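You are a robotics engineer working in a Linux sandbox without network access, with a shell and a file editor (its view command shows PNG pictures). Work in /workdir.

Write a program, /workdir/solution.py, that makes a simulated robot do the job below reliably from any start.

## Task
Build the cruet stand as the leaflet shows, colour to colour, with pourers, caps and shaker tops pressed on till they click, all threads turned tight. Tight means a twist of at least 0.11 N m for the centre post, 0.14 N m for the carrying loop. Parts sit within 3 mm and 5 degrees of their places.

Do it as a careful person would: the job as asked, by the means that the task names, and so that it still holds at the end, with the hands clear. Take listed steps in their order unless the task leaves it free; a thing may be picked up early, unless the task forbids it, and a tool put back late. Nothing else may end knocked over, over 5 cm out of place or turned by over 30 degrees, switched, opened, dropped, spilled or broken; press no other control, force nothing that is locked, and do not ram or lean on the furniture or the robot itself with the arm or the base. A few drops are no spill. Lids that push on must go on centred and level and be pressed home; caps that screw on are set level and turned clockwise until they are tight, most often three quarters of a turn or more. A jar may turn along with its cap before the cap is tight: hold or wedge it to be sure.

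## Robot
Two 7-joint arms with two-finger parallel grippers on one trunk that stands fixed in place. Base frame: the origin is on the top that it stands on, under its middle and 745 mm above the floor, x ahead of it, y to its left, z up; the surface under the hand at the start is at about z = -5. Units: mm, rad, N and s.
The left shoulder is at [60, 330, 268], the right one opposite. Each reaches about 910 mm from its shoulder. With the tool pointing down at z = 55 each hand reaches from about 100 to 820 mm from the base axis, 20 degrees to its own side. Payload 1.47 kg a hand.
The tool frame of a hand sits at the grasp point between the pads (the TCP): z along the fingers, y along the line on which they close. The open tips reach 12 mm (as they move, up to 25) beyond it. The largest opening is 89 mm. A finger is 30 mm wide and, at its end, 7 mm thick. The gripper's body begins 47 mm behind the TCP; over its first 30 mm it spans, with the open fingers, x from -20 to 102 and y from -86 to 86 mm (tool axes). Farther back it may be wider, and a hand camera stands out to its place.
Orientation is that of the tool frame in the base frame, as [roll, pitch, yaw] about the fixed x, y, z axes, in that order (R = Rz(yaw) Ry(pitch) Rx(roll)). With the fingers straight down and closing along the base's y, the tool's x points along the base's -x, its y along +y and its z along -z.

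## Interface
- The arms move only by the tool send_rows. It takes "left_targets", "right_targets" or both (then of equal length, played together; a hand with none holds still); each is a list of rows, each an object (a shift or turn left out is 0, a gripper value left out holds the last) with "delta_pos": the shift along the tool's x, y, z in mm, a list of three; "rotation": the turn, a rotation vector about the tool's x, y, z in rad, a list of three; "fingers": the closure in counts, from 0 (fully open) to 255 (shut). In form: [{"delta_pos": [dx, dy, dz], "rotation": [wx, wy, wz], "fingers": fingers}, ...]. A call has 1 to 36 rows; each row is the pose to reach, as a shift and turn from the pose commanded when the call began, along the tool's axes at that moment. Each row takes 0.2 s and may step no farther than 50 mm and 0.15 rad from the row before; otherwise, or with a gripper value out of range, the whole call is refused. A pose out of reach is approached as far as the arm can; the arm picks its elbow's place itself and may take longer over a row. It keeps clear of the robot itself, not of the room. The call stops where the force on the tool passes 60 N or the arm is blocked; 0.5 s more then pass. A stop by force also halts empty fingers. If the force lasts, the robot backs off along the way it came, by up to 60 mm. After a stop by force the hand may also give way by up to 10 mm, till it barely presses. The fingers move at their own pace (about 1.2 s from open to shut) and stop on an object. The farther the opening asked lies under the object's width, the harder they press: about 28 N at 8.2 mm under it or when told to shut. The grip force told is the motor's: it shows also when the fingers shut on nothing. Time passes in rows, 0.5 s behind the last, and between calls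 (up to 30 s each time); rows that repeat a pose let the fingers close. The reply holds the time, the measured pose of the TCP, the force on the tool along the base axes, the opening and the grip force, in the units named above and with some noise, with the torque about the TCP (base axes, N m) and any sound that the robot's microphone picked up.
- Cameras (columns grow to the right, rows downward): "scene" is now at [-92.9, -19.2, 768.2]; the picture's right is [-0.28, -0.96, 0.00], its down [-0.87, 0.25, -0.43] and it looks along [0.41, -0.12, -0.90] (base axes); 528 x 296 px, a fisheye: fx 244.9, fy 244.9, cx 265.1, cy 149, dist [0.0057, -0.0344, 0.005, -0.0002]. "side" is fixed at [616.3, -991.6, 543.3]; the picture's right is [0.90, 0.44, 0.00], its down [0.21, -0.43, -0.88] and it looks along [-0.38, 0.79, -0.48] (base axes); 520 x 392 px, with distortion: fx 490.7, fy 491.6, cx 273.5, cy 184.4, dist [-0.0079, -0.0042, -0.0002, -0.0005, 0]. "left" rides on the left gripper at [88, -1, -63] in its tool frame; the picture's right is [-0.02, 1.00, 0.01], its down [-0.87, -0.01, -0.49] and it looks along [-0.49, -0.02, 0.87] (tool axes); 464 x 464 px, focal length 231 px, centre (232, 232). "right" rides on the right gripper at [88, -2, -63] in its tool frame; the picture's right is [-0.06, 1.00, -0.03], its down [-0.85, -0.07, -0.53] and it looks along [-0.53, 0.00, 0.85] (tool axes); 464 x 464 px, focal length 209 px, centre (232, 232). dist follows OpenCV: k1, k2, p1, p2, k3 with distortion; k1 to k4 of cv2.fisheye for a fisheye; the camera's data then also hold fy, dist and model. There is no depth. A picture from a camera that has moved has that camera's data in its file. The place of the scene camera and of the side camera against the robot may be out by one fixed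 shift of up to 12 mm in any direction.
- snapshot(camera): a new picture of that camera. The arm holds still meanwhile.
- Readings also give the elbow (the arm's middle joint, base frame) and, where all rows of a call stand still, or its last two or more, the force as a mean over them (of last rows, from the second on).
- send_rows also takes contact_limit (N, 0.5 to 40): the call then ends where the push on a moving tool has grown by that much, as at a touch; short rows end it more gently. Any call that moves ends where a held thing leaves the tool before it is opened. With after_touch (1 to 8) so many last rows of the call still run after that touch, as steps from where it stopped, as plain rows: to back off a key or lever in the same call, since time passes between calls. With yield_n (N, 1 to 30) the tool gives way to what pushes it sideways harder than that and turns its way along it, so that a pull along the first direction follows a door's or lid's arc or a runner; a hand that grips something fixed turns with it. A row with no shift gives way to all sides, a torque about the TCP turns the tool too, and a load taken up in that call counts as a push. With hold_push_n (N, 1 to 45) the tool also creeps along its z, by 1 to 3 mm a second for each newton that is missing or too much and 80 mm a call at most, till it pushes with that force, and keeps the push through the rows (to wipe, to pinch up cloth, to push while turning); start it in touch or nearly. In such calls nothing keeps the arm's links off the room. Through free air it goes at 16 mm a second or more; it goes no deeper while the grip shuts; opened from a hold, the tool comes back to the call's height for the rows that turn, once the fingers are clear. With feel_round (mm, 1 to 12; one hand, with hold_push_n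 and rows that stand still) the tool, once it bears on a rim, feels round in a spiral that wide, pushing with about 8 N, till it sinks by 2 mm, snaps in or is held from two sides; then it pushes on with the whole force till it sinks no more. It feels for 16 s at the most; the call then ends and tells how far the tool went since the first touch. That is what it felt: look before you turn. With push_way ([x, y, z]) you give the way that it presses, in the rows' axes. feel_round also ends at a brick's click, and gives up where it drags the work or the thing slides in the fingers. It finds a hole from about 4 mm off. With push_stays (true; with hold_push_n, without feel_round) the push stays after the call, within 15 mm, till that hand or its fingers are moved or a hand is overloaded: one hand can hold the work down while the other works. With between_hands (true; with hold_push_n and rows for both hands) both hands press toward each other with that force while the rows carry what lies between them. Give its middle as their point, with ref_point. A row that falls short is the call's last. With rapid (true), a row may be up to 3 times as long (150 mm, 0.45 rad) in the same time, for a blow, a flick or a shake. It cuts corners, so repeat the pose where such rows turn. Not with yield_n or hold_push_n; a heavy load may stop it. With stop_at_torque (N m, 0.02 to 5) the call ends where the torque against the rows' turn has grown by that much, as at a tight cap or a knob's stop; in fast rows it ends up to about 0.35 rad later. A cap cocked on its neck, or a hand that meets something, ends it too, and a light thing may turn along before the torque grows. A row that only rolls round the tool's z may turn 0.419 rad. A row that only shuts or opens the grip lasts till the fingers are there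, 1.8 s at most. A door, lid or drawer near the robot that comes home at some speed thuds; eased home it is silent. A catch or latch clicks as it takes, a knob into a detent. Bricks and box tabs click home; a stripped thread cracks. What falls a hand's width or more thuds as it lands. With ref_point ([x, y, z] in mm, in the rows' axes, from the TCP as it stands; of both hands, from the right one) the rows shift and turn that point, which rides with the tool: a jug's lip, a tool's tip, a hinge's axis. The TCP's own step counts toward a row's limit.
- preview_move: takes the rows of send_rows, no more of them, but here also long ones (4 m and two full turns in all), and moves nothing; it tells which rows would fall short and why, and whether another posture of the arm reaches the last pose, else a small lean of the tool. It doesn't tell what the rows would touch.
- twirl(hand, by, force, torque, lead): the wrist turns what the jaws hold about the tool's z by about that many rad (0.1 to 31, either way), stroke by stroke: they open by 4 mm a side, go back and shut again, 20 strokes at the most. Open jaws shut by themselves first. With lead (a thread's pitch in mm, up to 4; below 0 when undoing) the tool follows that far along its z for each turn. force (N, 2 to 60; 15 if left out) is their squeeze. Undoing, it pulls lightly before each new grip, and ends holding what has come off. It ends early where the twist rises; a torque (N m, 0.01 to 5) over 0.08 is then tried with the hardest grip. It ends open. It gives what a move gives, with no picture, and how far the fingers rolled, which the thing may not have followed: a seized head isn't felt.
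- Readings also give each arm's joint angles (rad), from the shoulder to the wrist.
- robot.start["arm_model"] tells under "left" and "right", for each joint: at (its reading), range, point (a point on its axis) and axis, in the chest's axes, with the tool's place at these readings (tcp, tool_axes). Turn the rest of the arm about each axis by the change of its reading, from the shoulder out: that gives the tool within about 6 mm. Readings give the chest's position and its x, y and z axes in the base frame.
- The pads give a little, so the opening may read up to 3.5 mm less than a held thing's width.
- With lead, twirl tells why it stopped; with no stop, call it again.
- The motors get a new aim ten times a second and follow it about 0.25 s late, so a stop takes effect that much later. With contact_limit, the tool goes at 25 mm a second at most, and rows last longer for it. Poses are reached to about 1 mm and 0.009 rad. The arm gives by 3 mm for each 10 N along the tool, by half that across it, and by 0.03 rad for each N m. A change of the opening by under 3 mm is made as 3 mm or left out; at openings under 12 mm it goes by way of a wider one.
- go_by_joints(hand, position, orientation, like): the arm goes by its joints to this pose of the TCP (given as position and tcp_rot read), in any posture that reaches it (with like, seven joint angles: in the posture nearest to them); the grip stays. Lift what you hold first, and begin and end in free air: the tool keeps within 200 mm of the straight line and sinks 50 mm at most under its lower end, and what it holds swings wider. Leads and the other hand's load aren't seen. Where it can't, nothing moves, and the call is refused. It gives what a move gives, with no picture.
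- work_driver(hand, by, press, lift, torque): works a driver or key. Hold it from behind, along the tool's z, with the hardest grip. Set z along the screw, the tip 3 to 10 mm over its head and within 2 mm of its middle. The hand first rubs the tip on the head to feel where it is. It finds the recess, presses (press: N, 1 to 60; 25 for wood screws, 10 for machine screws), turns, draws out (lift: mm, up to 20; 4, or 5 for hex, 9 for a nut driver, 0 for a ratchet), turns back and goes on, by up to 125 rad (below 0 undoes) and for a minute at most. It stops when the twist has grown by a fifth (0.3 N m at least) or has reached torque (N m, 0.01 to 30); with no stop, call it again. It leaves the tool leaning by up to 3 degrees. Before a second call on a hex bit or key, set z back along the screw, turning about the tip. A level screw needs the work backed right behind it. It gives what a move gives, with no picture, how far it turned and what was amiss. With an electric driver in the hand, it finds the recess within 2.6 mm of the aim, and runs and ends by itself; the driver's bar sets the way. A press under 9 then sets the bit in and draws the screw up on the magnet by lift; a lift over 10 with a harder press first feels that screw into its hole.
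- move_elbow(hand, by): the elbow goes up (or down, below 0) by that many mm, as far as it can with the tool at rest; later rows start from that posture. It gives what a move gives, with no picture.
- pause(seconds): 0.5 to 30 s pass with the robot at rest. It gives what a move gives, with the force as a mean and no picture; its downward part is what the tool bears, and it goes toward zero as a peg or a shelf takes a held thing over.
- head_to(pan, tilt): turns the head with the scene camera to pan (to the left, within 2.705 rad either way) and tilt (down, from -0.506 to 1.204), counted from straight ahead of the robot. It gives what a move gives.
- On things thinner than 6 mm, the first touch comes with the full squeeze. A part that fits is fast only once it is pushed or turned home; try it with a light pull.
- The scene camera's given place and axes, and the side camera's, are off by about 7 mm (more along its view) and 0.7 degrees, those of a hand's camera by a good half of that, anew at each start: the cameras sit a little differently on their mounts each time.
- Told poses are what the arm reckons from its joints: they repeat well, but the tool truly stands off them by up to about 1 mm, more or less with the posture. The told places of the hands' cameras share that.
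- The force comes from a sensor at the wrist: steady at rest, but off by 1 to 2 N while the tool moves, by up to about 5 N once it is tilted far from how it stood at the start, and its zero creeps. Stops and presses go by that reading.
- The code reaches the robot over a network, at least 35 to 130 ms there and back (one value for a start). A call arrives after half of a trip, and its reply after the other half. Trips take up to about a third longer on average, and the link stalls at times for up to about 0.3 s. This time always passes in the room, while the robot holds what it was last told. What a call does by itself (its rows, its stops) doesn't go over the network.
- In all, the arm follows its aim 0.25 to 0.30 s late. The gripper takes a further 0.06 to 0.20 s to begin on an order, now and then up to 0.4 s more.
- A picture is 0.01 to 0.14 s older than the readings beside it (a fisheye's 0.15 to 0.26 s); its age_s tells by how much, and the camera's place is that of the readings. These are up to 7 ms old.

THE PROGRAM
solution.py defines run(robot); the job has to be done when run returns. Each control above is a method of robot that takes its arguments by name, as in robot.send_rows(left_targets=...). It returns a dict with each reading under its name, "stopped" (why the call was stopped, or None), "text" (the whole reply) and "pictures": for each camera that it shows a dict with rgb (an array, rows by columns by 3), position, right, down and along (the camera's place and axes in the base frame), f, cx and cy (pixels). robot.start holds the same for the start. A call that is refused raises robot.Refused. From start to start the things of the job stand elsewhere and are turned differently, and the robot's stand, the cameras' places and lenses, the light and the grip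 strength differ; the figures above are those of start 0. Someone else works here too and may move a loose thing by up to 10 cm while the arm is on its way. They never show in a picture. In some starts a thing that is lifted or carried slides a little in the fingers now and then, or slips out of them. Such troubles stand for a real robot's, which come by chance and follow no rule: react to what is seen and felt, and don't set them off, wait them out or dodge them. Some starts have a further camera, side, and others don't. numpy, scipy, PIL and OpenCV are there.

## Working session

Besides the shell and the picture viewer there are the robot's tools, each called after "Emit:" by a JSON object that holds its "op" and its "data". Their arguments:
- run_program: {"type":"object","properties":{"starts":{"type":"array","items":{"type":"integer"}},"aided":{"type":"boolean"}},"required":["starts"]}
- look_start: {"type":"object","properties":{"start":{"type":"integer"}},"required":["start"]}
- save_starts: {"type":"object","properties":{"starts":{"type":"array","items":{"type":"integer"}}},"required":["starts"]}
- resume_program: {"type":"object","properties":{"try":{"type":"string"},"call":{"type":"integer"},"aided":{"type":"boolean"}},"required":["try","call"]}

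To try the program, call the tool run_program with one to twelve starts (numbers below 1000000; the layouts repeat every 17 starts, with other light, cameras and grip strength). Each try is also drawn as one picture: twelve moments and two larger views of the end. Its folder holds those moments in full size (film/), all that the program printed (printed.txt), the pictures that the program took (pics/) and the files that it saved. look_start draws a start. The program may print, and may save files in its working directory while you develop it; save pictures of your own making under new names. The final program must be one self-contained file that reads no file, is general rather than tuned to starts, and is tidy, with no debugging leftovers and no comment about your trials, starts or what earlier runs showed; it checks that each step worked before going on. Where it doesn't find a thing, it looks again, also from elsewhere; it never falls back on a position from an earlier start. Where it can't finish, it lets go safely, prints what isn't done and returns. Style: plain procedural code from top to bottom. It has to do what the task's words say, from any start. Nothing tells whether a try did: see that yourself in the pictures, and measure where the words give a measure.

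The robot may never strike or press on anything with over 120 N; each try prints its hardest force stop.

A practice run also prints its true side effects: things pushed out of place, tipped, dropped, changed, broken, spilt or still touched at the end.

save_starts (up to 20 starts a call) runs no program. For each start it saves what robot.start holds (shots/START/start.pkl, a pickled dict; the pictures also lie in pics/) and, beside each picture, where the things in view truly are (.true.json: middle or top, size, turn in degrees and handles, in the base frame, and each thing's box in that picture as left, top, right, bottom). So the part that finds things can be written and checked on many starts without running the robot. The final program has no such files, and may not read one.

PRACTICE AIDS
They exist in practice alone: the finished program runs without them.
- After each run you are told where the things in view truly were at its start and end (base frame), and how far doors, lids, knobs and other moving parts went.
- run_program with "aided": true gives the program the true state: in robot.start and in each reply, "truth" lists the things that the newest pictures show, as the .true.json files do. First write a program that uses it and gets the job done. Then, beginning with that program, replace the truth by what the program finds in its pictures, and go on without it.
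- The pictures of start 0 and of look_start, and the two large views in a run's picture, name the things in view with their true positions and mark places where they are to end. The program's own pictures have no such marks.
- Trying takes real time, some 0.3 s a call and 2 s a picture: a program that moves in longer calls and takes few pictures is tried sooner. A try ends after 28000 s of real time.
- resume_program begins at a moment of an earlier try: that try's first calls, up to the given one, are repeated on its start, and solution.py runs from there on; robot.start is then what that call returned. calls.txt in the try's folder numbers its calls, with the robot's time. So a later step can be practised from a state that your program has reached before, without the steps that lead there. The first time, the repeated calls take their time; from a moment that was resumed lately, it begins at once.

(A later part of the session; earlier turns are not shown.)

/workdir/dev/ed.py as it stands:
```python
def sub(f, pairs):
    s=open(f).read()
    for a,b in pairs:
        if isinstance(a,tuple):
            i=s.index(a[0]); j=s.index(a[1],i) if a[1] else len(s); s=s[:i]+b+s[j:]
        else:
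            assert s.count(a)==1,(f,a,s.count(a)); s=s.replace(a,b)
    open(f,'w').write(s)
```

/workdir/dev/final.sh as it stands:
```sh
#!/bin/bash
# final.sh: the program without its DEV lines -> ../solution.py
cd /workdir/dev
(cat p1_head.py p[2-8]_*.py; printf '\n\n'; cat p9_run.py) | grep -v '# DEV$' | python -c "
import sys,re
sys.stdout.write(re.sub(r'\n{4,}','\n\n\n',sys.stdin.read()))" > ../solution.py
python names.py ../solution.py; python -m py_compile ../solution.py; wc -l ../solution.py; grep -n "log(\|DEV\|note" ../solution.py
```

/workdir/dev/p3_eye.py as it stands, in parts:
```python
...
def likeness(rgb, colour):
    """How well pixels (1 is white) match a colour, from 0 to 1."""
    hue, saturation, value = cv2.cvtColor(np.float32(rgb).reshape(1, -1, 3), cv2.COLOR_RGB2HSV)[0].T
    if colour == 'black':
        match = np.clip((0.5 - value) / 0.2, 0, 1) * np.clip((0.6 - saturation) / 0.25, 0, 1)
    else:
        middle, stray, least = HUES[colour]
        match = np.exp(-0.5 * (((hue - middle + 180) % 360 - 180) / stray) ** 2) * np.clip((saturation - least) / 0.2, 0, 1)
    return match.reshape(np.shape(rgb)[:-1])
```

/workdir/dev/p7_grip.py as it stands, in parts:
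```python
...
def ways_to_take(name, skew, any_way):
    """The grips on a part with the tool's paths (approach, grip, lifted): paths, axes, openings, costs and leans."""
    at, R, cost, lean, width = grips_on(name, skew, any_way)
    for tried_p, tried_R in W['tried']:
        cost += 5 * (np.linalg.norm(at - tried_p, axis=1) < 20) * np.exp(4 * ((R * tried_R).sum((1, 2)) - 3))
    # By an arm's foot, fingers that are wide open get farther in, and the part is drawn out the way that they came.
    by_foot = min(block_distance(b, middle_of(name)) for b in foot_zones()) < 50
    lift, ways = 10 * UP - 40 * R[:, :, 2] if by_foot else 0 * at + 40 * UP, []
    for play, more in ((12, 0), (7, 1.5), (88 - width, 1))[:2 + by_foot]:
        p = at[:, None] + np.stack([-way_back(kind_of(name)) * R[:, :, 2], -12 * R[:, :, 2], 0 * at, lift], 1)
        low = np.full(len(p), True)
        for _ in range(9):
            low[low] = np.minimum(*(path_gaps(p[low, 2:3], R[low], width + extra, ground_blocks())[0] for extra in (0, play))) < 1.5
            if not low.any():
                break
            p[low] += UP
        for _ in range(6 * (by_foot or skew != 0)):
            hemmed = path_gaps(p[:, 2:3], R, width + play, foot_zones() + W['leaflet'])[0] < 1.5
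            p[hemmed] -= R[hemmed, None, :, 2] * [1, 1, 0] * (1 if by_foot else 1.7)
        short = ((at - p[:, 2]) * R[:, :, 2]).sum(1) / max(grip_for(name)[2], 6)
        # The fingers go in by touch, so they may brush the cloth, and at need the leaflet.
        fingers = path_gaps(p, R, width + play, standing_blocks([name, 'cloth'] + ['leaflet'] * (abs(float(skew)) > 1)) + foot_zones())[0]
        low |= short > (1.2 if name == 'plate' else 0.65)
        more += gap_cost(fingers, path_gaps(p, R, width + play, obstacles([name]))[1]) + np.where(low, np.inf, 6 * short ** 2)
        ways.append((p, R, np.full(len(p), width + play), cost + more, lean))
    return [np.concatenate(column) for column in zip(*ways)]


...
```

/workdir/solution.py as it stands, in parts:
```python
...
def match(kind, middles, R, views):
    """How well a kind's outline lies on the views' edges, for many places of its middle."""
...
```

```bash
cd /workdir/dev; cat p5_parts.py; awk 'length>140 {print FILENAME": "FNR": "length}' p*.py
```

```text
# ---------------------------------------------------------------- the parts

# The wells, counterclockwise round the base. The first lies 30 degrees left of the board's x.
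COLOURS = ('blue', 'black', 'orange', 'green', 'yellow', 'red')
CRUETS, SHAKERS = ('black', 'yellow', 'blue', 'red'), ('orange', 'green')
WELLS = {colour: 60 * heading(np.radians(30 + 60 * k)) for k, colour in enumerate(COLOURS)}
BOTTLES, SMALL = ('cruet', 'shaker'), ('pourer', 'cap', 'top')
LYING, OVER = np.pi / 2, np.pi

# Each kind stands on z = 0 of its own frame. middle: the height of the point that it is sought by;
# rests: its tilt, and that point's height over the ground, in the ways that it can rest;
# paint: the radius and the heights at which it shows its colour; period: the turn after which it looks the same.
KINDS = dict(
    base=dict(shape=[tube(0, 25.4, 0.6, at=WELLS[colour] - 0.6 * UP) for colour in HUES], middle=0, period=2 * np.pi),
    plate=dict(shape=[tube(6.5, 14, 12)] + [tube(21.5, 25.5, 3.5, at=at) for at in WELLS.values()],
               radius=85.5, height=12, middle=6, rests=[(0, 14), (0, 7)], period=np.pi / 3, bulk=[(85.5, 0, 4), (14, 4, 12)]),
    cruet=dict(shape=[solid([(0, 0), (19.7, 0), (19.7, 74), (10.5, 88), (10.5, 102), (7.5, 102), (7.5, 88), (0, 88)])],
               radius=20, height=102, middle=70, rests=[(0, 70), (LYING, 20)], paint=(20, 40, 58),
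               bulk=[(20, 0, 77), (15.5, 77, 85), (10.5, 85, 102)]),
    shaker=dict(shape=[solid([(0, 0), (20, 0), (20, 67), (17.5, 70), (17.5, 78), (13.5, 78), (13.5, 68), (0, 68)])],
                radius=20, height=78, middle=65, rests=[(0, 65), (LYING, 20)], paint=(20, 38, 57)),
    top=dict(shape=[solid([(0, 9), (18, 9), (18, 0), (21.3, 0), (21.3, 11), (18.5, 13), (0, 13)])],
             radius=21.3, height=13, middle=6.5, rests=[(0, 6.5), (LYING, 21.3), (OVER, 6.5)], paint=(12, 13, 13)),
    loop=dict(shape=[tube(0, 13, 14), solid([(18 + 2.4 * np.cos(a), 2.4 + 2.4 * np.sin(a)) for a in np.arange(8) * np.pi / 4],
                                           at=(-2.4, 0, 34.5), axis=(1, 0, 0))],
              radius=20.5, height=55, middle=17, rests=[(1.81, 11.2), (0, 17)], period=np.pi, bulk=[(13, 0, 19), (20.5, 19, 55)]),
    post=dict(shape=[solid([(0, 0), (13.5, 0), (13.5, 4), (9, 4), (9, 33), (6, 33), (6, 133), (3, 133), (3, 143), (0, 143)])],
              radius=13.5, height=143, middle=30, rests=[(0, 30), (1.63, 11.7)], bulk=[(13.5, 0, 4), (9, 4, 33), (6, 33, 143)]),
    sleeve=dict(shape=[tube(6.7, 11.5, 89)], radius=11.5, height=89, middle=80, rests=[(0, 80), (LYING, 11.5)]),
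    pourer=dict(shape=[solid([(0, 0), (6, 0), (7, 2), (7, 10), (12.3, 10), (12.3, 20), (3.7, 20), (3.7, 31), (2.3, 39), (0, 39)])],
                radius=12.3, height=39, middle=15, rests=[(LYING, 12.3), (0, 15), (2.056, 13.2), (1.01, 13.1)],
                paint=(10, 14, 16), bulk=[(7, 0, 10), (12.3, 10, 20), (4, 20, 39)]),
    cap=dict(shape=[solid([(0, 19), (4.2, 19), (4.2, 2.5), (6.2, 0), (9.1, 0), (9.35, 21.3), (7.8, 22.8), (0, 22.8)])],
             radius=9.5, height=23, middle=11.5, rests=[(LYING, 9.5), (0, 11.5), (OVER, 11.5)], paint=(8, 8, 15)))

PARTS = ['post', 'plate', 'sleeve', 'loop'] + [f'{colour} {kind}' for kind, colours in (
    ('shaker', SHAKERS), ('cruet', CRUETS), ('pourer', CRUETS), ('cap', CRUETS), ('top', SHAKERS)) for colour in colours]


def kind_of(name):
    return name.split()[-1]


def colour_of(name):
    return name.split()[0]


def middle_of(name):
    part = W['parts'][name]
    return part['p'] + KINDS[kind_of(name)]['middle'] * part['R'][:, 2]


def part_blocks(name):
    part, kind = W['parts'][name], KINDS[kind_of(name)]
    return [block(part['p'] + (low + high) / 2 * part['R'][:, 2], [0, 0, (high - low) / 2], radius, part['R'])
            for radius, low, high in kind.get('bulk', [(kind['radius'], 0, kind['height'])])]


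def part_balls(name):
    """Balls round a part, in its own frame."""
    kind = KINDS[kind_of(name)]
    if name == 'plate':
        return np.array([[*(r * heading(a) + 4 * UP), 12] for r in (40, 76) for a in np.arange(0, 6.2, 17 / r)])
    return np.array([[0, 0, z, kind['radius'] + 2] for z in np.linspace(6, kind['height'] - 6, int(kind['height'] / 12))])


# ---------------------------------------------------------------- the board

BOARD_TOP, BOARD_THICKNESS = -16.6, 8.0


def on_board(X):
    """Points given in the board's frame, whose origin is the base's middle at the height of the wells' rims."""
    p, R = W['board']
    return np.asarray(X, float) @ R.T + p


def board_block(low, high, radius=0.0):
    low, high = np.array(low, float), np.array(high, float)
    return block(on_board((low + high) / 2 + BOARD_TOP * UP), (high - low) / 2, radius, W['board'][1])


def ground(X):
    """The points of the board or of the table under X."""
    top = W['board'][0][2] + BOARD_TOP
    X = X * [1, 1, 0] + top * UP
    return X - BOARD_THICKNESS * UP * (block_distance(board_block([-132, -451, -8], [234, 451, 0]), X) > 0.5)[..., None]


def grid(middle, half_x, half_y, step):
    x, y = (np.arange(-(half // step), half // step + 1) * step for half in (half_x, half_y))
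    return np.stack(np.meshgrid(x, y, 0.0, indexing='ij'), -1)[:, :, 0] + middle


# ---------------------------------------------------------------- finding parts in pictures

@lru_cache(maxsize=None)
def sketch(kind, toward):
    """Some points of a kind's outline as seen from a direction, and second ones a little along its edges."""
    X, T, outer = outline(KINDS[kind]['shape'], KINDS[kind]['middle'] * UP + 280 * unit(toward))
    order = np.r_[np.arange(len(X)), np.flatnonzero(outer)]
    pick = order[np.linspace(0, len(order) - 1, 40 if kind in SMALL else 70).astype(int)]
    return np.stack([X[pick], X[pick] + 0.3 * T[pick]])


def match(kind, middles, R, views):
    """How well a kind's outline lies on the views' edges, for many places of its middle."""
    total, weight = np.zeros(len(middles)), np.full(len(middles), 0.1)
    for view in views:
        toward = (camera(view)[0] - middles) @ R
        worth = sample(np.maximum(view['clear'], kind in ('base', 'plate')), project(view, middles))
        worth = worth * np.minimum(250 ** 2 / (toward ** 2).sum(1), 2)
        near = worth > 0.25
        if not near.any():
            continue
        toward, spin = unit(toward[near]), 1.0
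        if 'period' not in KINDS[kind]:
            spin = np.exp(1j * bearing(toward.T))[:, None, None]
            toward = np.c_[np.hypot(toward[:, 0], toward[:, 1]), 0 * toward[:, 1], toward[:, 2]]
        steps = np.round(toward * (4 if 'period' in KINDS[kind] else 16))
        _, first, which = np.unique(steps @ [1, 40, 1600], return_index=True, return_inverse=True)
        X = np.stack([sketch(kind, tuple(steps[i])) for i in first])[which]
        flat = (X[..., 0] + 1j * X[..., 1]) * spin
        X = np.stack([flat.real, flat.imag, X[..., 2] - KINDS[kind]['middle']], -1)
        pixels = project(view, (X.reshape(-1, 3) @ R.T).reshape(X.shape) + middles[near, None, None])
        dx, dy = np.moveaxis(pixels[:, 1] - pixels[:, 0], -1, 0)
        (cosine, sine), clear = np.moveaxis(sample(view['edges'], pixels[:, 0]), -1, 0), sample(view['clear'], pixels[:, 0])
        total[near] -= worth[near] * (clear * (cosine * (dx * dx - dy * dy) + sine * 2 * dx * dy) / (dx * dx + dy * dy + 1e-12)).mean(1)
        weight[near] += worth[near] * clear.mean(1)
    return total / weight


def promise(name, X, views):
    """How much the views suggest a part's middle at each point, by colour or by a wealth of edges."""
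    total, weight = 0, 0.3
    for view in views:
        pixels = project(view, X)
        worth = sample(view['clear'], pixels) * np.minimum(400 ** 2 / ((X - camera(view)[0]) ** 2).sum(1), 3)
        if kind_of(name) in SMALL:
            cue = cv2.GaussianBlur(likeness(view['albedo'], colour_of(name)), (0, 0), 2.5) * np.sqrt(view['corners'] + 0.01)
        elif kind_of(name) in BOTTLES:
            cue = cv2.GaussianBlur(np.minimum(view['albedo'].min(2), 0.8), (0, 0), 4)
        else:
            cue = view['corners']
        total, weight = total + worth * np.sqrt(sample(cue, pixels).clip(0)), weight + worth
    return total / weight


def tint(kind, p, R, views):
    """The colour of a part in a pose, with 1 for white."""
    radius, low, high = KINDS[kind]['paint']
    total, weight = np.full(3, 1e-4), 1e-4
    for view in views:
        toward = camera(view)[0] - p - high * R[:, 2]
        side = unit(toward) - (unit(toward) @ R[:, 2]) * R[:, 2]
        ring = p + radius * np.array([turn(R[:, 2], a) @ unit(side) for a in np.linspace(-0.9, 0.9, 7)])
        pixels = project(view, ring + np.linspace(low, high, 7)[:, None, None] * R[:, 2])
        worth, colours = 1e5 * sample(view['clear'], pixels).min() / (toward @ toward), sample(view['albedo'], pixels)
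        if kind in BOTTLES:
            # A label is judged against the white body under it, and by its darker parts, which bear no print.
            below = project(view, ring + 24 * R[:, 2])
            colours = (colours / (sample(view['albedo'], below) + 0.01)).reshape(-1, 3)
            colours = colours[np.argsort(colours.min(1))[:25]]
            worth *= (side @ side) ** 2 * sample(view['clear'], below).min()
        total, weight = total + worth * np.median(colours.reshape(-1, 3), 0), weight + worth
    return total / weight


def label_colour(kind, rgb):
    """The colour that is nearest to a label's. Red and orange are hard to tell apart, but no kind of bottle has both."""
    hue, saturation, value = cv2.cvtColor(np.float32([[rgb]]), cv2.COLOR_RGB2HSV)[0, 0]
    if kind == 'cruet' and value < 0.58:
        return 'black'
    colours = [colour for colour in HUES if colour != ('red' if kind == 'shaker' else 'orange')]
    return min(colours, key=lambda colour: abs(wrap(np.radians(hue - HUES[colour][0])))) if saturation > 0.15 else None


def outline_merit(kind, p, R, views):
    return match(kind, p[None] + KINDS[kind]['middle'] * R[:, 2], R, views)[0]


def merit(name, p, R, views):
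    """How well the views show a part in a pose, by its outline and its colour."""
    kind, share = kind_of(name), 1.0
    if 'paint' in KINDS[kind]:
        rgb = tint(kind, p, R, views)
        share = 0.4 + 0.6 * min(1, 2 * likeness(rgb, colour_of(name)))
        if kind in BOTTLES and label_colour(kind, rgb) == colour_of(name):
            share = max(share, 0.88)
    return share * outline_merit(kind, p, R, views)


def best_poses(name, middles, axes, views, count):
    """The distinct poses, of all with these middles and axes, in which a part matches best: (merit, p, R)."""
    kind, best = kind_of(name), []
    scores = np.array([match(kind, middles, R, views) for R in axes])
    while len(best) < count and scores.max() > -1:
        k, i = np.unravel_index(scores.argmax(), scores.shape)
        p = middles[i] - KINDS[kind]['middle'] * axes[k][:, 2]
        best.append((merit(name, p, axes[k], views), p, axes[k]))
        scores[:, np.linalg.norm(middles - middles[i], axis=1) < 18] = -1
    return best


def likely_middles(name, middles, views):
    """Those of many points that are worth matching: for a small part the ones round the peaks of its promise."""
    worth, near = promise(name, middles, views), []
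    order = np.argsort(-worth)
    if kind_of(name) not in SMALL:
        return middles[order[:1500]]
    middles = left = middles[order[:4000]]
    while len(left) and len(near) < 16:
        near.append(middles[np.linalg.norm(middles - left[0], axis=1) < 9])
        left = left[np.linalg.norm(left - left[0], axis=1) > 15]
    return np.vstack(near)


def search(name, places, views, count=3, lift=0):
    """The poses in which a part matches best, resting lift over the ground at any of the places: (merit, p, R), best first."""
    kind, info, found = kind_of(name), KINDS[kind_of(name)], []
    views = [without_cloth(view) for view in views] if kind in SMALL else views
    for tilt, height in info['rests']:
        middles = ground(places) + (height + lift) * UP
        middles = likely_middles(name, middles, views) if len(middles) > 400 else middles
        period = 2 * np.pi if np.sin(tilt) > 0.3 else info.get('period', 0.01)
        step = 8 / max(info['radius'], info['middle'], info['height'] - info['middle'], 24)
        axes = [turn(UP, yaw) @ turn([0, 1, 0], tilt) for yaw in np.linspace(0, period, int(period / step) + 1, endpoint=False)]
        for _, p, R in best_poses(name, middles, axes, views, count):
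            near = grid(p + info['middle'] * R[:, 2], 2.4, 2.4, 1.2).reshape(-1, 3)
            found += best_poses(name, near, [turn(UP, k * step / 3) @ R for k in (0, 1, -1)[:len(axes)]], views, 1)
        found.sort(key=lambda f: -f[0])
        if info['height'] > 50 and found[0][0] > 0.4:
            break
    return found[:count]


def block_balls(b):
    """Points whose hull is a block."""
    ring = np.array([heading(a) for a in np.arange(0.2, 6.28, 0.39)])
    X = np.vstack([np.sign(ring) * b['half'] + b['radius'] * ring + z * UP for z in (-b['half'][2], b['half'][2])])
    return np.c_[X @ b['axes'].T + b['middle'], np.full(len(X), 2.0)]


def without(views, blocks):
    """Copies of the views in which the blocks are masked out."""
    views = [dict(view, clear=view['clear'].copy()) for view in views]
    for view in views:
        for b in blocks:
            cover(view, view['clear'], block_balls(b))
    return views


def without_cloth(view):
    """A copy of a view in which the cloth is masked out, since its rim may hang over a small part."""
    away, (red, green, _) = np.ones_like(view['clear']), cv2.split(view['rgb'])
    for b in W['cloth']:
        cover(view, away, block_balls(dict(b, radius=b['radius'] + 20)))
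    if away.all():
        return view
    pale = (away == 0) & (red > 0.85 * green) & (green > 0.55 * np.percentile(green[away == 0], 90))
    core = cv2.erode(cv2.medianBlur(np.uint8(pale), 5), np.ones((13, 13)))
    return dict(view, clear=view['clear'] * (1 - cv2.dilate(core, np.ones((13, 13)))))
p7_grip.py: 152: 166
```

```bash
cd /workdir/dev; python - <<'EOF'
from ed import sub
sub('p7_grip.py', [("['leaflet'] * (abs(float(skew)) > 1))", "['leaflet'] * int(abs(skew) > 1))")])
sub('p3_eye.py', [("        match = np.clip((0.5 - value)", "        share = np.clip((0.5 - value)"),
                  ("        match = np.exp(-0.5 * (((hue", "        share = np.exp(-0.5 * (((hue"),
                  ("    return match.reshape(np.shape(rgb)[:-1])", "    return share.reshape(np.shape(rgb)[:-1])")])
EOF
./final.sh; awk 'length>140 {print FILENAME": "FNR": "length}' ../solution.py; grep -n "keep(\|truth\|open(" ../solution.py; cp ../solution.py /tmp/solution_058.py; python -c "print([(s, s%17) for s in range(400,425)])"
```

```text
unused: []
1961 ../solution.py
1326:                total += sign * facing ** 2 * np.log(uneven.min() / most + 0.01)
1496:    """Sets the held part down at the best of the goals, or else under the hand. One that has slipped out is noted as lost."""
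[(400, 9), (401, 10), (402, 11), (403, 12), (404, 13), (405, 14), (406, 15), (407, 16), (408, 0), (409, 1), (410, 2), (411, 3), (412, 4), (413, 5), (414, 6), (415, 7), (416, 8), (417, 9), (418, 10), (419, 11), (420, 12), (421, 13), (422, 14), (423, 15), (424, 16)]
```

Emit:
{"op": "run_program", "data": {"starts": [400,401,402,403,404,405,406,407,408,409,410,411], "aided": false}}

```text
start 400: the program ran to its end; ended at 1897 s after 1028 calls; force stops 0; side effects: none; picture: runs/058_start400/film.png
truly, at the start (base frame, mm): ring plate middle [425.0, 105.0, 19.0], turned -53.0 degrees; wooden sleeve middle [334.0, -311.0, 50.0], turned 48.0 degrees; soy cruet middle [414.0, -572.0, 56.0], turned -60.0 degrees; vinegar cruet middle [374.0, -416.0, 56.0], turned -46.0 degrees; chilli cruet middle [297.0, -336.0, 56.0], turned -118.0 degrees; sesame cruet middle [351.0, 223.0, 56.0], turned -142.0 degrees; pepper shaker middle [248.0, -545.0, 44.0], turned 88.0 degrees; spice shaker middle [414.0, 280.0, 44.0], turned -19.0 degrees; centre post middle [365.0, -7.0, 76.0], turned 9.0 degrees; carrying loop middle [395.0, -307.0, 14.0], turned -166.0 degrees; black pourer middle [121.0, -567.0, 17.0], turned -92.0 degrees; black spout cap middle [253.0, 264.0, 14.0], turned -176.0 degrees; blue pourer middle [124.0, -94.0, 9.0], turned 117.0 degrees; blue spout cap middle [144.0, -448.0, 14.0], turned -34.0 degrees; red pourer middle [156.0, -401.0, 17.0], turned 142.0 degrees; red spout cap middle [187.0, 283.0, 14.0], turned 68.0 degrees
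truly, at the end (base frame, mm): ring plate middle [289.0, -146.0, 57.0], turned -95.0 degrees; wooden sleeve middle [289.0, -146.0, 108.0], turned 61.0 degrees; soy cruet middle [294.0, -86.0, 68.0], turned 16.0 degrees; vinegar cruet middle [344.0, -120.0, 68.0], turned 51.0 degrees; chilli cruet middle [339.0, -180.0, 68.0], turned -107.0 degrees; sesame cruet middle [284.0, -206.0, 68.0], turned -90.0 degrees; pepper shaker middle [234.0, -172.0, 56.0], turned 29.0 degrees; spice shaker middle [239.0, -113.0, 56.0], turned 172.0 degrees; centre post middle [289.0, -145.0, 88.0], turned 22.0 degrees; carrying loop middle [289.0, -145.0, 181.0], turned -104.0 degrees; black pourer middle [294.0, -86.0, 127.0], turned 16.0 degrees; black spout cap middle [294.0, -86.0, 141.0], turned 38.0 degrees; blue pourer middle [344.0, -120.0, 127.0], turned 45.0 degrees; blue spout cap middle [344.0, -120.0, 141.0], turned 93.0 degrees; red pourer middle [339.0, -180.0, 127.0], turned 15.0 degrees; red spout cap middle [339.0, -180.0, 141.0], turned -5.0 degrees
The cruet stand is built.

start 401: the simulator could not run this start; take another

start 402: the program ran to its end; ended at 1811 s after 1001 calls; force stops 0; side effects: none; picture: runs/058_start402/film.png
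truly, at the start (base frame, mm): ring plate middle [494.0, 268.0, 16.0], turned 124.0 degrees; wooden sleeve middle [489.0, -122.0, 47.0], turned 66.0 degrees; soy cruet middle [492.0, -366.0, 53.0], turned -55.0 degrees; vinegar cruet middle [537.0, -285.0, 53.0], turned -60.0 degrees; chilli cruet middle [406.0, 473.0, 53.0], turned 114.0 degrees; sesame cruet middle [302.0, -161.0, 53.0], turned -19.0 degrees; pepper shaker middle [418.0, -308.0, 41.0], turned 140.0 degrees; spice shaker middle [464.0, 434.0, 41.0], turned 103.0 degrees; centre post middle [400.0, 181.0, 74.0], turned -122.0 degrees; carrying loop middle [444.0, -185.0, 11.0], turned -171.0 degrees; black pourer middle [219.0, -172.0, 15.0], turned -104.0 degrees; black spout cap middle [220.0, 454.0, 6.0], turned 166.0 degrees; blue pourer middle [189.0, 195.0, 7.0], turned -112.0 degrees; blue spout cap middle [184.0, -341.0, 12.0], turned 124.0 degrees; red pourer middle [369.0, 370.0, 15.0], turned -167.0 degrees; red spout cap middle [201.0, 363.0, 3.0], turned -96.0 degrees
truly, at the end (base frame, mm): ring plate middle [341.0, 36.0, 54.0], turned 84.0 degrees; wooden sleeve middle [341.0, 35.0, 105.0], turned 70.0 degrees; soy cruet middle [348.0, 96.0, 65.0], turned -19.0 degrees; vinegar cruet middle [397.0, 60.0, 65.0], turned -149.0 degrees; chilli cruet middle [390.0, 1.0, 65.0], turned 56.0 degrees; sesame cruet middle [335.0, -25.0, 65.0], turned -71.0 degrees; pepper shaker middle [287.0, 11.0, 53.0], turned -69.0 degrees; spice shaker middle [292.0, 71.0, 53.0], turned -91.0 degrees; centre post middle [341.0, 36.0, 86.0], turned -128.0 degrees; carrying loop middle [341.0, 36.0, 178.0], turned -135.0 degrees; black pourer middle [348.0, 96.0, 125.0], turned -28.0 degrees;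 black spout cap middle [348.0, 96.0, 138.0], turned 121.0 degrees; blue pourer middle [397.0, 60.0, 125.0], turned -81.0 degrees; blue spout cap middle [397.0, 60.0, 138.0], turned -67.0 degrees; red pourer middle [390.0, 1.0, 125.0], turned -88.0 degrees; red spout cap middle [390.0, 1.0, 138.0], turned 71.0 degrees
The cruet stand is built.

start 403: the program ran to its end; ended at 1789 s after 999 calls; force stops 0; side effects: none; picture: runs/058_start403/film.png
truly, at the start (base frame, mm): ring plate middle [457.0, 140.0, 14.0], turned -156.0 degrees; wooden sleeve middle [480.0, -91.0, 45.0], turned -35.0 degrees; soy cruet middle [360.0, 393.0, 12.0], turned 7.0 degrees; vinegar cruet middle [662.0, -431.0, 12.0], turned 94.0 degrees; chilli cruet middle [435.0, 251.0, 51.0], turned -126.0 degrees; sesame cruet middle [488.0, -565.0, 51.0], turned -158.0 degrees; pepper shaker middle [538.0, -323.0, 39.0], turned -154.0 degrees; spice shaker middle [491.0, -470.0, 39.0], turned -3.0 degrees; centre post middle [371.0, 30.0, 72.0], turned 153.0 degrees; carrying loop middle [508.0, -251.0, 9.0], turned 16.0 degrees; black pourer middle [116.0, -515.0, 5.0], turned -64.0 degrees; black spout cap middle [117.0, 169.0, 2.0], turned -76.0 degrees; blue pourer middle [119.0, 23.0, 5.0], turned -73.0 degrees; blue spout cap middle [332.0, -448.0, 10.0], turned -11.0 degrees; red pourer middle [167.0, -581.0, 5.0], turned 166.0 degrees; red spout cap middle [211.0, 189.0, 10.0], turned -50.0 degrees
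truly, at the end (base frame, mm): ring plate middle [337.0, -132.0, 52.0], turned -146.0 degrees; wooden sleeve middle [337.0, -132.0, 103.0], turned 5.0 degrees; soy cruet middle [333.0, -72.0, 63.0], turned 145.0 degrees; vinegar cruet middle [386.0, -99.0, 63.0], turned -58.0 degrees; chilli cruet middle [390.0, -158.0, 63.0], turned -170.0 degrees; sesame cruet middle [341.0, -193.0, 63.0], turned 155.0 degrees; pepper shaker middle [286.0, -165.0, 51.0], turned 39.0 degrees; spice shaker middle [283.0, -107.0, 51.0], turned -167.0 degrees; centre post middle [337.0, -132.0, 84.0], turned 155.0 degrees; carrying loop middle [337.0, -132.0, 176.0], turned -158.0 degrees; black pourer middle [333.0, -72.0, 123.0], turned 90.0 degrees; black spout cap middle [333.0, -72.0, 136.0], turned 164.0 degrees; blue pourer middle [386.0, -99.0, 123.0], turned -33.0 degrees; blue spout cap middle [386.0, -99.0, 136.0], turned -41.0 degrees; red pourer middle [390.0, -158.0, 123.0], turned -57.0 degrees; red spout cap middle [390.0, -158.0, 136.0], turned -53.0 degrees
The cruet stand is built.

start 404: the program ran to its end; ended at 1743 s after 925 calls; force stops 0; side effects: none; picture: runs/058_start404/film.png
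truly, at the start (base frame, mm): ring plate middle [442.0, 616.0, 12.0], turned -41.0 degrees; wooden sleeve middle [524.0, 105.0, 44.0], turned -11.0 degrees; soy cruet middle [304.0, 564.0, 50.0], turned -2.0 degrees; vinegar cruet middle [442.0, 101.0, 50.0], turned 89.0 degrees; chilli cruet middle [455.0, 43.0, 50.0], turned -142.0 degrees; sesame cruet middle [507.0, -149.0, 50.0], turned 136.0 degrees; pepper shaker middle [335.0, 44.0, 38.0], turned 61.0 degrees; spice shaker middle [281.0, 708.0, 38.0], turned -162.0 degrees; centre post middle [340.0, 449.0, 71.0], turned 104.0 degrees; carrying loop middle [498.0, 379.0, 8.0], turned 72.0 degrees; black pourer middle [256.0, -165.0, 12.0], turned -158.0 degrees; black spout cap middle [99.0, 565.0, 1.0], turned -172.0 degrees; blue pourer middle [173.0, 453.0, 12.0], turned 93.0 degrees; blue spout cap middle [171.0, -86.0, 1.0], turned -71.0 degrees; red pourer middle [230.0, 27.0, 12.0], turned 136.0 degrees; red spout cap middle [33.0, 567.0, 1.0], turned -86.0 degrees
truly, at the end (base frame, mm): ring plate middle [312.0, 277.0, 51.0], turned 155.0 degrees; wooden sleeve middle [311.0, 276.0, 102.0], turned 42.0 degrees; soy cruet middle [306.0, 336.0, 62.0], turned 77.0 degrees; vinegar cruet middle [360.0, 312.0, 62.0], turned 45.0 degrees; chilli cruet middle [366.0, 252.0, 62.0], turned 145.0 degrees; sesame cruet middle [318.0, 217.0, 62.0], turned 61.0 degrees; pepper shaker middle [262.0, 243.0, 50.0], turned 57.0 degrees; spice shaker middle [258.0, 303.0, 50.0], turned 155.0 degrees; centre post middle [312.0, 277.0, 83.0], turned 17.0 degrees; carrying loop middle [312.0, 277.0, 175.0], turned -61.0 degrees; black pourer middle [306.0, 336.0, 122.0], turned 4.0 degrees; black spout cap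 middle [306.0, 336.0, 135.0], turned 35.0 degrees; blue pourer middle [360.0, 312.0, 122.0], turned -11.0 degrees; blue spout cap middle [360.0, 312.0, 135.0], turned 85.0 degrees; red pourer middle [366.0, 252.0, 122.0], turned -76.0 degrees; red spout cap middle [366.0, 252.0, 135.0], turned -29.0 degrees
The cruet stand is built.

start 405: the program ran to its end; ended at 1796 s after 979 calls; force stops 0; side effects: none; picture: runs/058_start405/film.png
truly, at the start (base frame, mm): ring plate middle [431.0, 81.0, 17.0], turned 4.0 degrees; wooden sleeve middle [461.0, -351.0, 48.0], turned 165.0 degrees; soy cruet middle [336.0, -541.0, 54.0], turned 110.0 degrees; vinegar cruet middle [390.0, -386.0, 54.0], turned 17.0 degrees; chilli cruet middle [430.0, 251.0, 54.0], turned 95.0 degrees; sesame cruet middle [312.0, 271.0, 54.0], turned -76.0 degrees; pepper shaker middle [499.0, -506.0, 42.0], turned -88.0 degrees; spice shaker middle [318.0, -404.0, 42.0], turned -141.0 degrees; centre post middle [355.0, -4.0, 75.0], turned -121.0 degrees; carrying loop middle [470.0, -228.0, 12.0], turned -116.0 degrees; black pourer middle [184.0, -594.0, 16.0], turned -170.0 degrees; black spout cap middle [189.0, 254.0, 13.0], turned -65.0 degrees; blue pourer middle [144.0, -24.0, 6.0], turned 155.0 degrees; blue spout cap middle [196.0, 153.0, 13.0], turned -110.0 degrees; red pourer middle [204.0, -479.0, 16.0], turned -168.0 degrees; red spout cap middle [254.0, -319.0, 13.0], turned -77.0 degrees
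truly, at the end (base frame, mm): ring plate middle [303.0, -156.0, 55.0], turned -31.0 degrees; wooden sleeve middle [302.0, -157.0, 106.0], turned -124.0 degrees; soy cruet middle [303.0, -97.0, 66.0], turned 137.0 degrees; vinegar cruet middle [355.0, -126.0, 66.0], turned 88.0 degrees; chilli cruet middle [355.0, -188.0, 66.0], turned 47.0 degrees; sesame cruet middle [303.0, -216.0, 66.0], turned 160.0 degrees; pepper shaker middle [250.0, -185.0, 54.0], turned -77.0 degrees; spice shaker middle [251.0, -125.0, 54.0], turned 58.0 degrees; centre post middle [303.0, -157.0, 87.0], turned -160.0 degrees; carrying loop middle [303.0, -157.0, 179.0], turned -25.0 degrees; black pourer middle [303.0, -97.0, 126.0], turned 21.0 degrees; black spout cap middle [303.0, -97.0, 139.0], turned 54.0 degrees; blue pourer middle [355.0, -126.0, 126.0], turned 41.0 degrees; blue spout cap middle [355.0, -126.0, 139.0], turned 56.0 degrees; red pourer middle [355.0, -188.0, 126.0], turned -50.0 degrees; red spout cap middle [355.0, -188.0, 139.0], turned 36.0 degrees
The cruet stand is built.

start 406: the program ran to its end; ended at 1826 s after 936 calls; force stops 0; side effects: none; picture: runs/058_start406/film.png
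truly, at the start (base frame, mm): ring plate middle [538.0, 243.0, 18.0], turned 10.0 degrees; wooden sleeve middle [462.0, -256.0, 51.0], turned -86.0 degrees; soy cruet middle [451.0, -450.0, 58.0], turned 118.0 degrees; vinegar cruet middle [326.0, -244.0, 58.0], turned -50.0 degrees; chilli cruet middle [354.0, -392.0, 58.0], turned 122.0 degrees; sesame cruet middle [359.0, 342.0, 58.0], turned -18.0 degrees; pepper shaker middle [301.0, -454.0, 46.0], turned -4.0 degrees; spice shaker middle [389.0, 269.0, 46.0], turned 39.0 degrees; centre post middle [375.0, 40.0, 78.0], turned -92.0 degrees; carrying loop middle [503.0, -111.0, 16.0], turned 142.0 degrees; black pourer middle [226.0, -475.0, 19.0], turned -174.0 degrees; black spout cap middle [226.0, 224.0, 16.0], turned 153.0 degrees; blue pourer middle [139.0, -149.0, 11.0], turned 95.0 degrees; blue spout cap middle [165.0, -413.0, 16.0], turned 142.0 degrees; red pourer middle [101.0, -396.0, 11.0], turned -65.0 degrees; red spout cap middle [203.0, 316.0, 16.0], turned -116.0 degrees
truly, at the end (base frame, mm): ring plate middle [312.0, -79.0, 59.0], turned -34.0 degrees; wooden sleeve middle [311.0, -79.0, 109.0], turned -76.0 degrees; soy cruet middle [317.0, -20.0, 70.0], turned 140.0 degrees; vinegar cruet middle [366.0, -54.0, 70.0], turned -19.0 degrees; chilli cruet middle [362.0, -114.0, 70.0], turned 129.0 degrees; sesame cruet middle [307.0, -140.0, 70.0], turned -46.0 degrees; pepper shaker middle [258.0, -104.0, 58.0], turned -45.0 degrees; spice shaker middle [262.0, -44.0, 58.0], turned -175.0 degrees; centre post middle [312.0, -79.0, 90.0], turned -91.0 degrees; carrying loop middle [312.0, -79.0, 182.0], turned -171.0 degrees; black pourer middle [317.0, -20.0, 129.0], turned 87.0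 degrees; black spout cap middle [317.0, -20.0, 142.0], turned -2.0 degrees; blue pourer middle [366.0, -54.0, 129.0], turned 45.0 degrees; blue spout cap middle [366.0, -54.0, 142.0], turned 11.0 degrees; red pourer middle [362.0, -114.0, 129.0], turned 38.0 degrees; red spout cap middle [362.0, -114.0, 142.0], turned -114.0 degrees
The cruet stand is built.

start 407: the simulator could not run this start; take another

start 408: the program ran to its end; ended at 1763 s after 932 calls; force stops 0; side effects: none; picture: runs/058_start408/film.png
truly, at the start (base frame, mm): ring plate middle [413.0, 128.0, 17.0], turned -36.0 degrees; wooden sleeve middle [365.0, -325.0, 48.0], turned 89.0 degrees; soy cruet middle [495.0, -334.0, 54.0], turned -63.0 degrees; vinegar cruet middle [370.0, -596.0, 54.0], turned -5.0 degrees; chilli cruet middle [286.0, 279.0, 54.0], turned -12.0 degrees; sesame cruet middle [419.0, -445.0, 54.0], turned -16.0 degrees; pepper shaker middle [294.0, 144.0, 42.0], turned 29.0 degrees; spice shaker middle [519.0, -486.0, 42.0], turned 120.0 degrees; centre post middle [318.0, -8.0, 75.0], turned -154.0 degrees; carrying loop middle [470.0, -197.0, 12.0], turned -103.0 degrees; black pourer middle [236.0, -595.0, 16.0], turned -125.0 degrees; black spout cap middle [101.0, 128.0, 5.0], turned -81.0 degrees; blue pourer middle [240.0, 105.0, 16.0], turned 179.0 degrees; blue spout cap middle [126.0, -601.0, 4.0], turned -37.0 degrees; red pourer middle [271.0, -379.0, 16.0], turned 70.0 degrees; red spout cap middle [147.0, 275.0, 13.0], turned 70.0 degrees
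truly, at the end (base frame, mm): ring plate middle [289.0, -155.0, 55.0], turned -26.0 degrees; wooden sleeve middle [288.0, -156.0, 106.0], turned 73.0 degrees; soy cruet middle [286.0, -96.0, 66.0], turned 22.0 degrees; vinegar cruet middle [339.0, -122.0, 66.0], turned 102.0 degrees; chilli cruet middle [343.0, -182.0, 66.0], turned -2.0 degrees; sesame cruet middle [293.0, -214.0, 66.0], turned -63.0 degrees; pepper shaker middle [239.0, -188.0, 54.0], turned 43.0 degrees; spice shaker middle [234.0, -129.0, 54.0], turned -80.0 degrees; centre post middle [288.0, -155.0, 87.0], turned 168.0 degrees; carrying loop middle [288.0, -155.0, 179.0], turned -17.0 degrees; black pourer middle [286.0, -96.0, 126.0], turned 44.0 degrees; black spout cap middle [286.0, -96.0, 139.0], turned 44.0 degrees; blue pourer middle [339.0, -122.0, 126.0], turned 85.0 degrees; blue spout cap middle [339.0, -122.0, 139.0], turned -179.0 degrees; red pourer middle [343.0, -182.0, 126.0], turned 25.0 degrees; red spout cap middle [343.0, -182.0, 139.0], turned -69.0 degrees
The cruet stand is built.

start 409: the program ran to its end; ended at 1775 s after 976 calls; force stops 0; side effects: none; picture: runs/058_start409/film.png
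truly, at the start (base frame, mm): ring plate middle [411.0, 450.0, 22.0], turned 7.0 degrees; wooden sleeve middle [466.0, 231.0, 53.0], turned 23.0 degrees; soy cruet middle [453.0, 12.0, 59.0], turned -119.0 degrees; vinegar cruet middle [400.0, -219.0, 59.0], turned -67.0 degrees; chilli cruet middle [308.0, 580.0, 59.0], turned 102.0 degrees; sesame cruet middle [472.0, -102.0, 59.0], turned -170.0 degrees; pepper shaker middle [387.0, 589.0, 47.0], turned 92.0 degrees; spice shaker middle [549.0, -194.0, 47.0], turned -142.0 degrees; centre post middle [368.0, 298.0, 79.0], turned 37.0 degrees; carrying loop middle [457.0, 122.0, 17.0], turned -136.0 degrees; black pourer middle [235.0, -190.0, 20.0], turned -16.0 degrees; black spout cap middle [116.0, 550.0, 9.0], turned -159.0 degrees; blue pourer middle [140.0, 171.0, 12.0], turned -82.0 degrees; blue spout cap middle [222.0, -126.0, 17.0], turned -83.0 degrees; red pourer middle [97.0, -152.0, 12.0], turned 121.0 degrees; red spout cap middle [93.0, 492.0, 9.0], turned -28.0 degrees
truly, at the end (base frame, mm): ring plate middle [310.0, 167.0, 60.0], turned 34.0 degrees; wooden sleeve middle [310.0, 168.0, 111.0], turned 38.0 degrees; soy cruet middle [307.0, 228.0, 71.0], turned 66.0 degrees; vinegar cruet middle [359.0, 201.0, 71.0], turned 163.0 degrees; chilli cruet middle [365.0, 141.0, 71.0], turned 124.0 degrees; sesame cruet middle [315.0, 108.0, 71.0], turned -166.0 degrees; pepper shaker middle [260.0, 134.0, 59.0], turned -33.0 degrees; spice shaker middle [255.0, 194.0, 59.0], turned -6.0 degrees; centre post middle [310.0, 168.0, 91.0], turned 1.0 degrees; carrying loop middle [310.0, 168.0, 184.0], turned -28.0 degrees; black pourer middle [307.0, 228.0, 130.0], turned 56.0 degrees; black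 spout cap middle [307.0, 228.0, 144.0], turned -22.0 degrees; blue pourer middle [359.0, 201.0, 130.0], turned -58.0 degrees; blue spout cap middle [359.0, 201.0, 144.0], turned 80.0 degrees; red pourer middle [365.0, 141.0, 130.0], turned -62.0 degrees; red spout cap middle [365.0, 141.0, 144.0], turned -7.0 degrees
The cruet stand is built.

start 410: the program ran to its end; ended at 1793 s after 1018 calls; force stops 0; side effects: none; picture: runs/058_start410/film.png
truly, at the start (base frame, mm): ring plate middle [539.0, 369.0, 18.0], turned -57.0 degrees; wooden sleeve middle [524.0, 188.0, 48.0], turned -24.0 degrees; soy cruet middle [477.0, -72.0, 55.0], turned -93.0 degrees; vinegar cruet middle [391.0, -158.0, 55.0], turned 145.0 degrees; chilli cruet middle [347.0, -254.0, 55.0], turned 11.0 degrees; sesame cruet middle [412.0, 512.0, 55.0], turned -6.0 degrees; pepper shaker middle [552.0, 497.0, 43.0], turned 133.0 degrees; spice shaker middle [508.0, -267.0, 43.0], turned -30.0 degrees; centre post middle [440.0, 283.0, 75.0], turned -24.0 degrees; carrying loop middle [518.0, 102.0, 13.0], turned -20.0 degrees; black pourer middle [198.0, -150.0, 16.0], turned -8.0 degrees; black spout cap middle [239.0, -14.0, 13.0], turned 30.0 degrees; blue pourer middle [200.0, 372.0, 8.0], turned 134.0 degrees; blue spout cap middle [127.0, -99.0, 5.0], turned 162.0 degrees; red pourer middle [259.0, -197.0, 17.0], turned -22.0 degrees; red spout cap middle [155.0, 450.0, 5.0], turned 163.0 degrees
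truly, at the end (base frame, mm): ring plate middle [361.0, 140.0, 56.0], turned -98.0 degrees; wooden sleeve middle [360.0, 141.0, 106.0], turned -69.0 degrees; soy cruet middle [368.0, 201.0, 67.0], turned 84.0 degrees; vinegar cruet middle [415.0, 164.0, 67.0], turned 135.0 degrees; chilli cruet middle [408.0, 103.0, 67.0], turned -102.0 degrees; sesame cruet middle [353.0, 80.0, 67.0], turned 129.0 degrees; pepper shaker middle [304.0, 118.0, 55.0], turned 41.0 degrees; spice shaker middle [313.0, 177.0, 55.0], turned 70.0 degrees; centre post middle [360.0, 140.0, 87.0], turned -30.0 degrees; carrying loop middle [360.0, 140.0, 179.0], turned -97.0 degrees; black pourer middle [368.0, 201.0, 126.0], turned 74.0 degrees; black spout cap middle [368.0, 201.0, 139.0], turned 49.0 degrees; blue pourer middle [415.0, 164.0, 126.0], turned 76.0 degrees; blue spout cap middle [415.0, 164.0, 139.0], turned 77.0 degrees; red pourer middle [408.0, 103.0, 126.0], turned -102.0 degrees; red spout cap middle [408.0, 103.0, 139.0], turned -122.0 degrees
The cruet stand is built.

start 411: the program ran to its end; ended at 2069 s after 1116 calls; force stops 0; side effects: none; picture: runs/058_start411/film.png
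truly, at the start (base frame, mm): ring plate middle [474.0, 206.0, 13.0], turned 107.0 degrees; wooden sleeve middle [506.0, -308.0, 45.0], turned -116.0 degrees; soy cruet middle [474.0, -396.0, 52.0], turned 168.0 degrees; vinegar cruet middle [444.0, -317.0, 52.0], turned -55.0 degrees; chilli cruet middle [527.0, -450.0, 52.0], turned 155.0 degrees; sesame cruet middle [374.0, -480.0, 52.0], turned -166.0 degrees; pepper shaker middle [336.0, 268.0, 40.0], turned -106.0 degrees; spice shaker middle [332.0, 163.0, 40.0], turned 153.0 degrees; centre post middle [387.0, 6.0, 72.0], turned 39.0 degrees; carrying loop middle [530.0, -170.0, 10.0], turned -163.0 degrees; black pourer middle [175.0, -430.0, 5.0], turned -120.0 degrees; black spout cap middle [195.0, 214.0, 10.0], turned 27.0 degrees; blue pourer middle [146.0, 45.0, 5.0], turned 168.0 degrees; blue spout cap middle [82.0, -427.0, 2.0], turned 151.0 degrees; red pourer middle [263.0, -543.0, 13.0], turned -179.0 degrees; red spout cap middle [140.0, 310.0, 2.0], turned -178.0 degrees
truly, at the end (base frame, mm): ring plate middle [332.0, -121.0, 53.0], turned 33.0 degrees; wooden sleeve middle [332.0, -120.0, 103.0], turned -122.0 degrees; soy cruet middle [329.0, -60.0, 64.0], turned -45.0 degrees; vinegar cruet middle [383.0, -88.0, 64.0], turned 8.0 degrees; chilli cruet middle [386.0, -149.0, 64.0], turned 74.0 degrees; sesame cruet middle [336.0, -180.0, 64.0], turned 171.0 degrees; pepper shaker middle [281.0, -154.0, 52.0], turned 161.0 degrees; spice shaker middle [277.0, -93.0, 52.0], turned -92.0 degrees; centre post middle [332.0, -120.0, 84.0], turned 50.0 degrees; carrying loop middle [332.0, -120.0, 176.0], turned -146.0 degrees; black pourer middle [329.0, -60.0, 123.0], turned -34.0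 degrees; black spout cap middle [329.0, -60.0, 136.0], turned 84.0 degrees; blue pourer middle [383.0, -88.0, 123.0], turned 177.0 degrees; blue spout cap middle [383.0, -88.0, 136.0], turned 143.0 degrees; red pourer middle [386.0, -149.0, 123.0], turned -47.0 degrees; red spout cap middle [386.0, -149.0, 136.0], turned 132.0 degrees
The cruet stand is built.
```

```bash
cd /workdir; ls runs | grep 058; ls runs/058_start401 runs/058_start407 2>&1 | head -30; ls runs/058_start400 runs/058_start400/film; cat dev/fin.py
```

```text
058_start400
058_start401
058_start402
058_start403
058_start404
058_start405
058_start406
058_start407
058_start408
058_start409
058_start410
058_start411
runs/058_start401:
pics
printed.txt
solution.py

runs/058_start407:
pics
printed.txt
solution.py
runs/058_start400:
calls.txt
film
film.png
pics
printed.txt
solution.py

runs/058_start400/film:
00_0s.png
01_56s.png
02_124s.png
03_213s.png
04_299s.png
05_466s.png
06_642s.png
07_929s.png
08_1087s.png
09_1340s.png
10_1568s.png
11_1897s.png
# fin.py NNN: the program's last picture and the film's end view of each try
from off import *
ims=[]
for d in sorted(glob.glob('/workdir/runs/%s_*'%sys.argv[1])):
    r=Run(d) if os.path.exists(d+'/views.pkl') else None
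    pics=sorted(glob.glob(d+'/pics/*_left.png')+glob.glob(d+'/pics/*_right.png'),key=lambda f:int(os.path.basename(f).split('_')[0]))
    im=cv2.imread(pics[-int(sys.argv[2]) if len(sys.argv)>2 else -1]); im=np.ascontiguousarray((255*(im/255.)**0.7).astype(np.uint8)[::-1,::-1][104:464,52:412])
    cv2.putText(im,d.split('start')[1],(4,18),0,0.6,(0,255,255),2); ims.append(im)
tile(ims,'/tmp/m.png',4)
```

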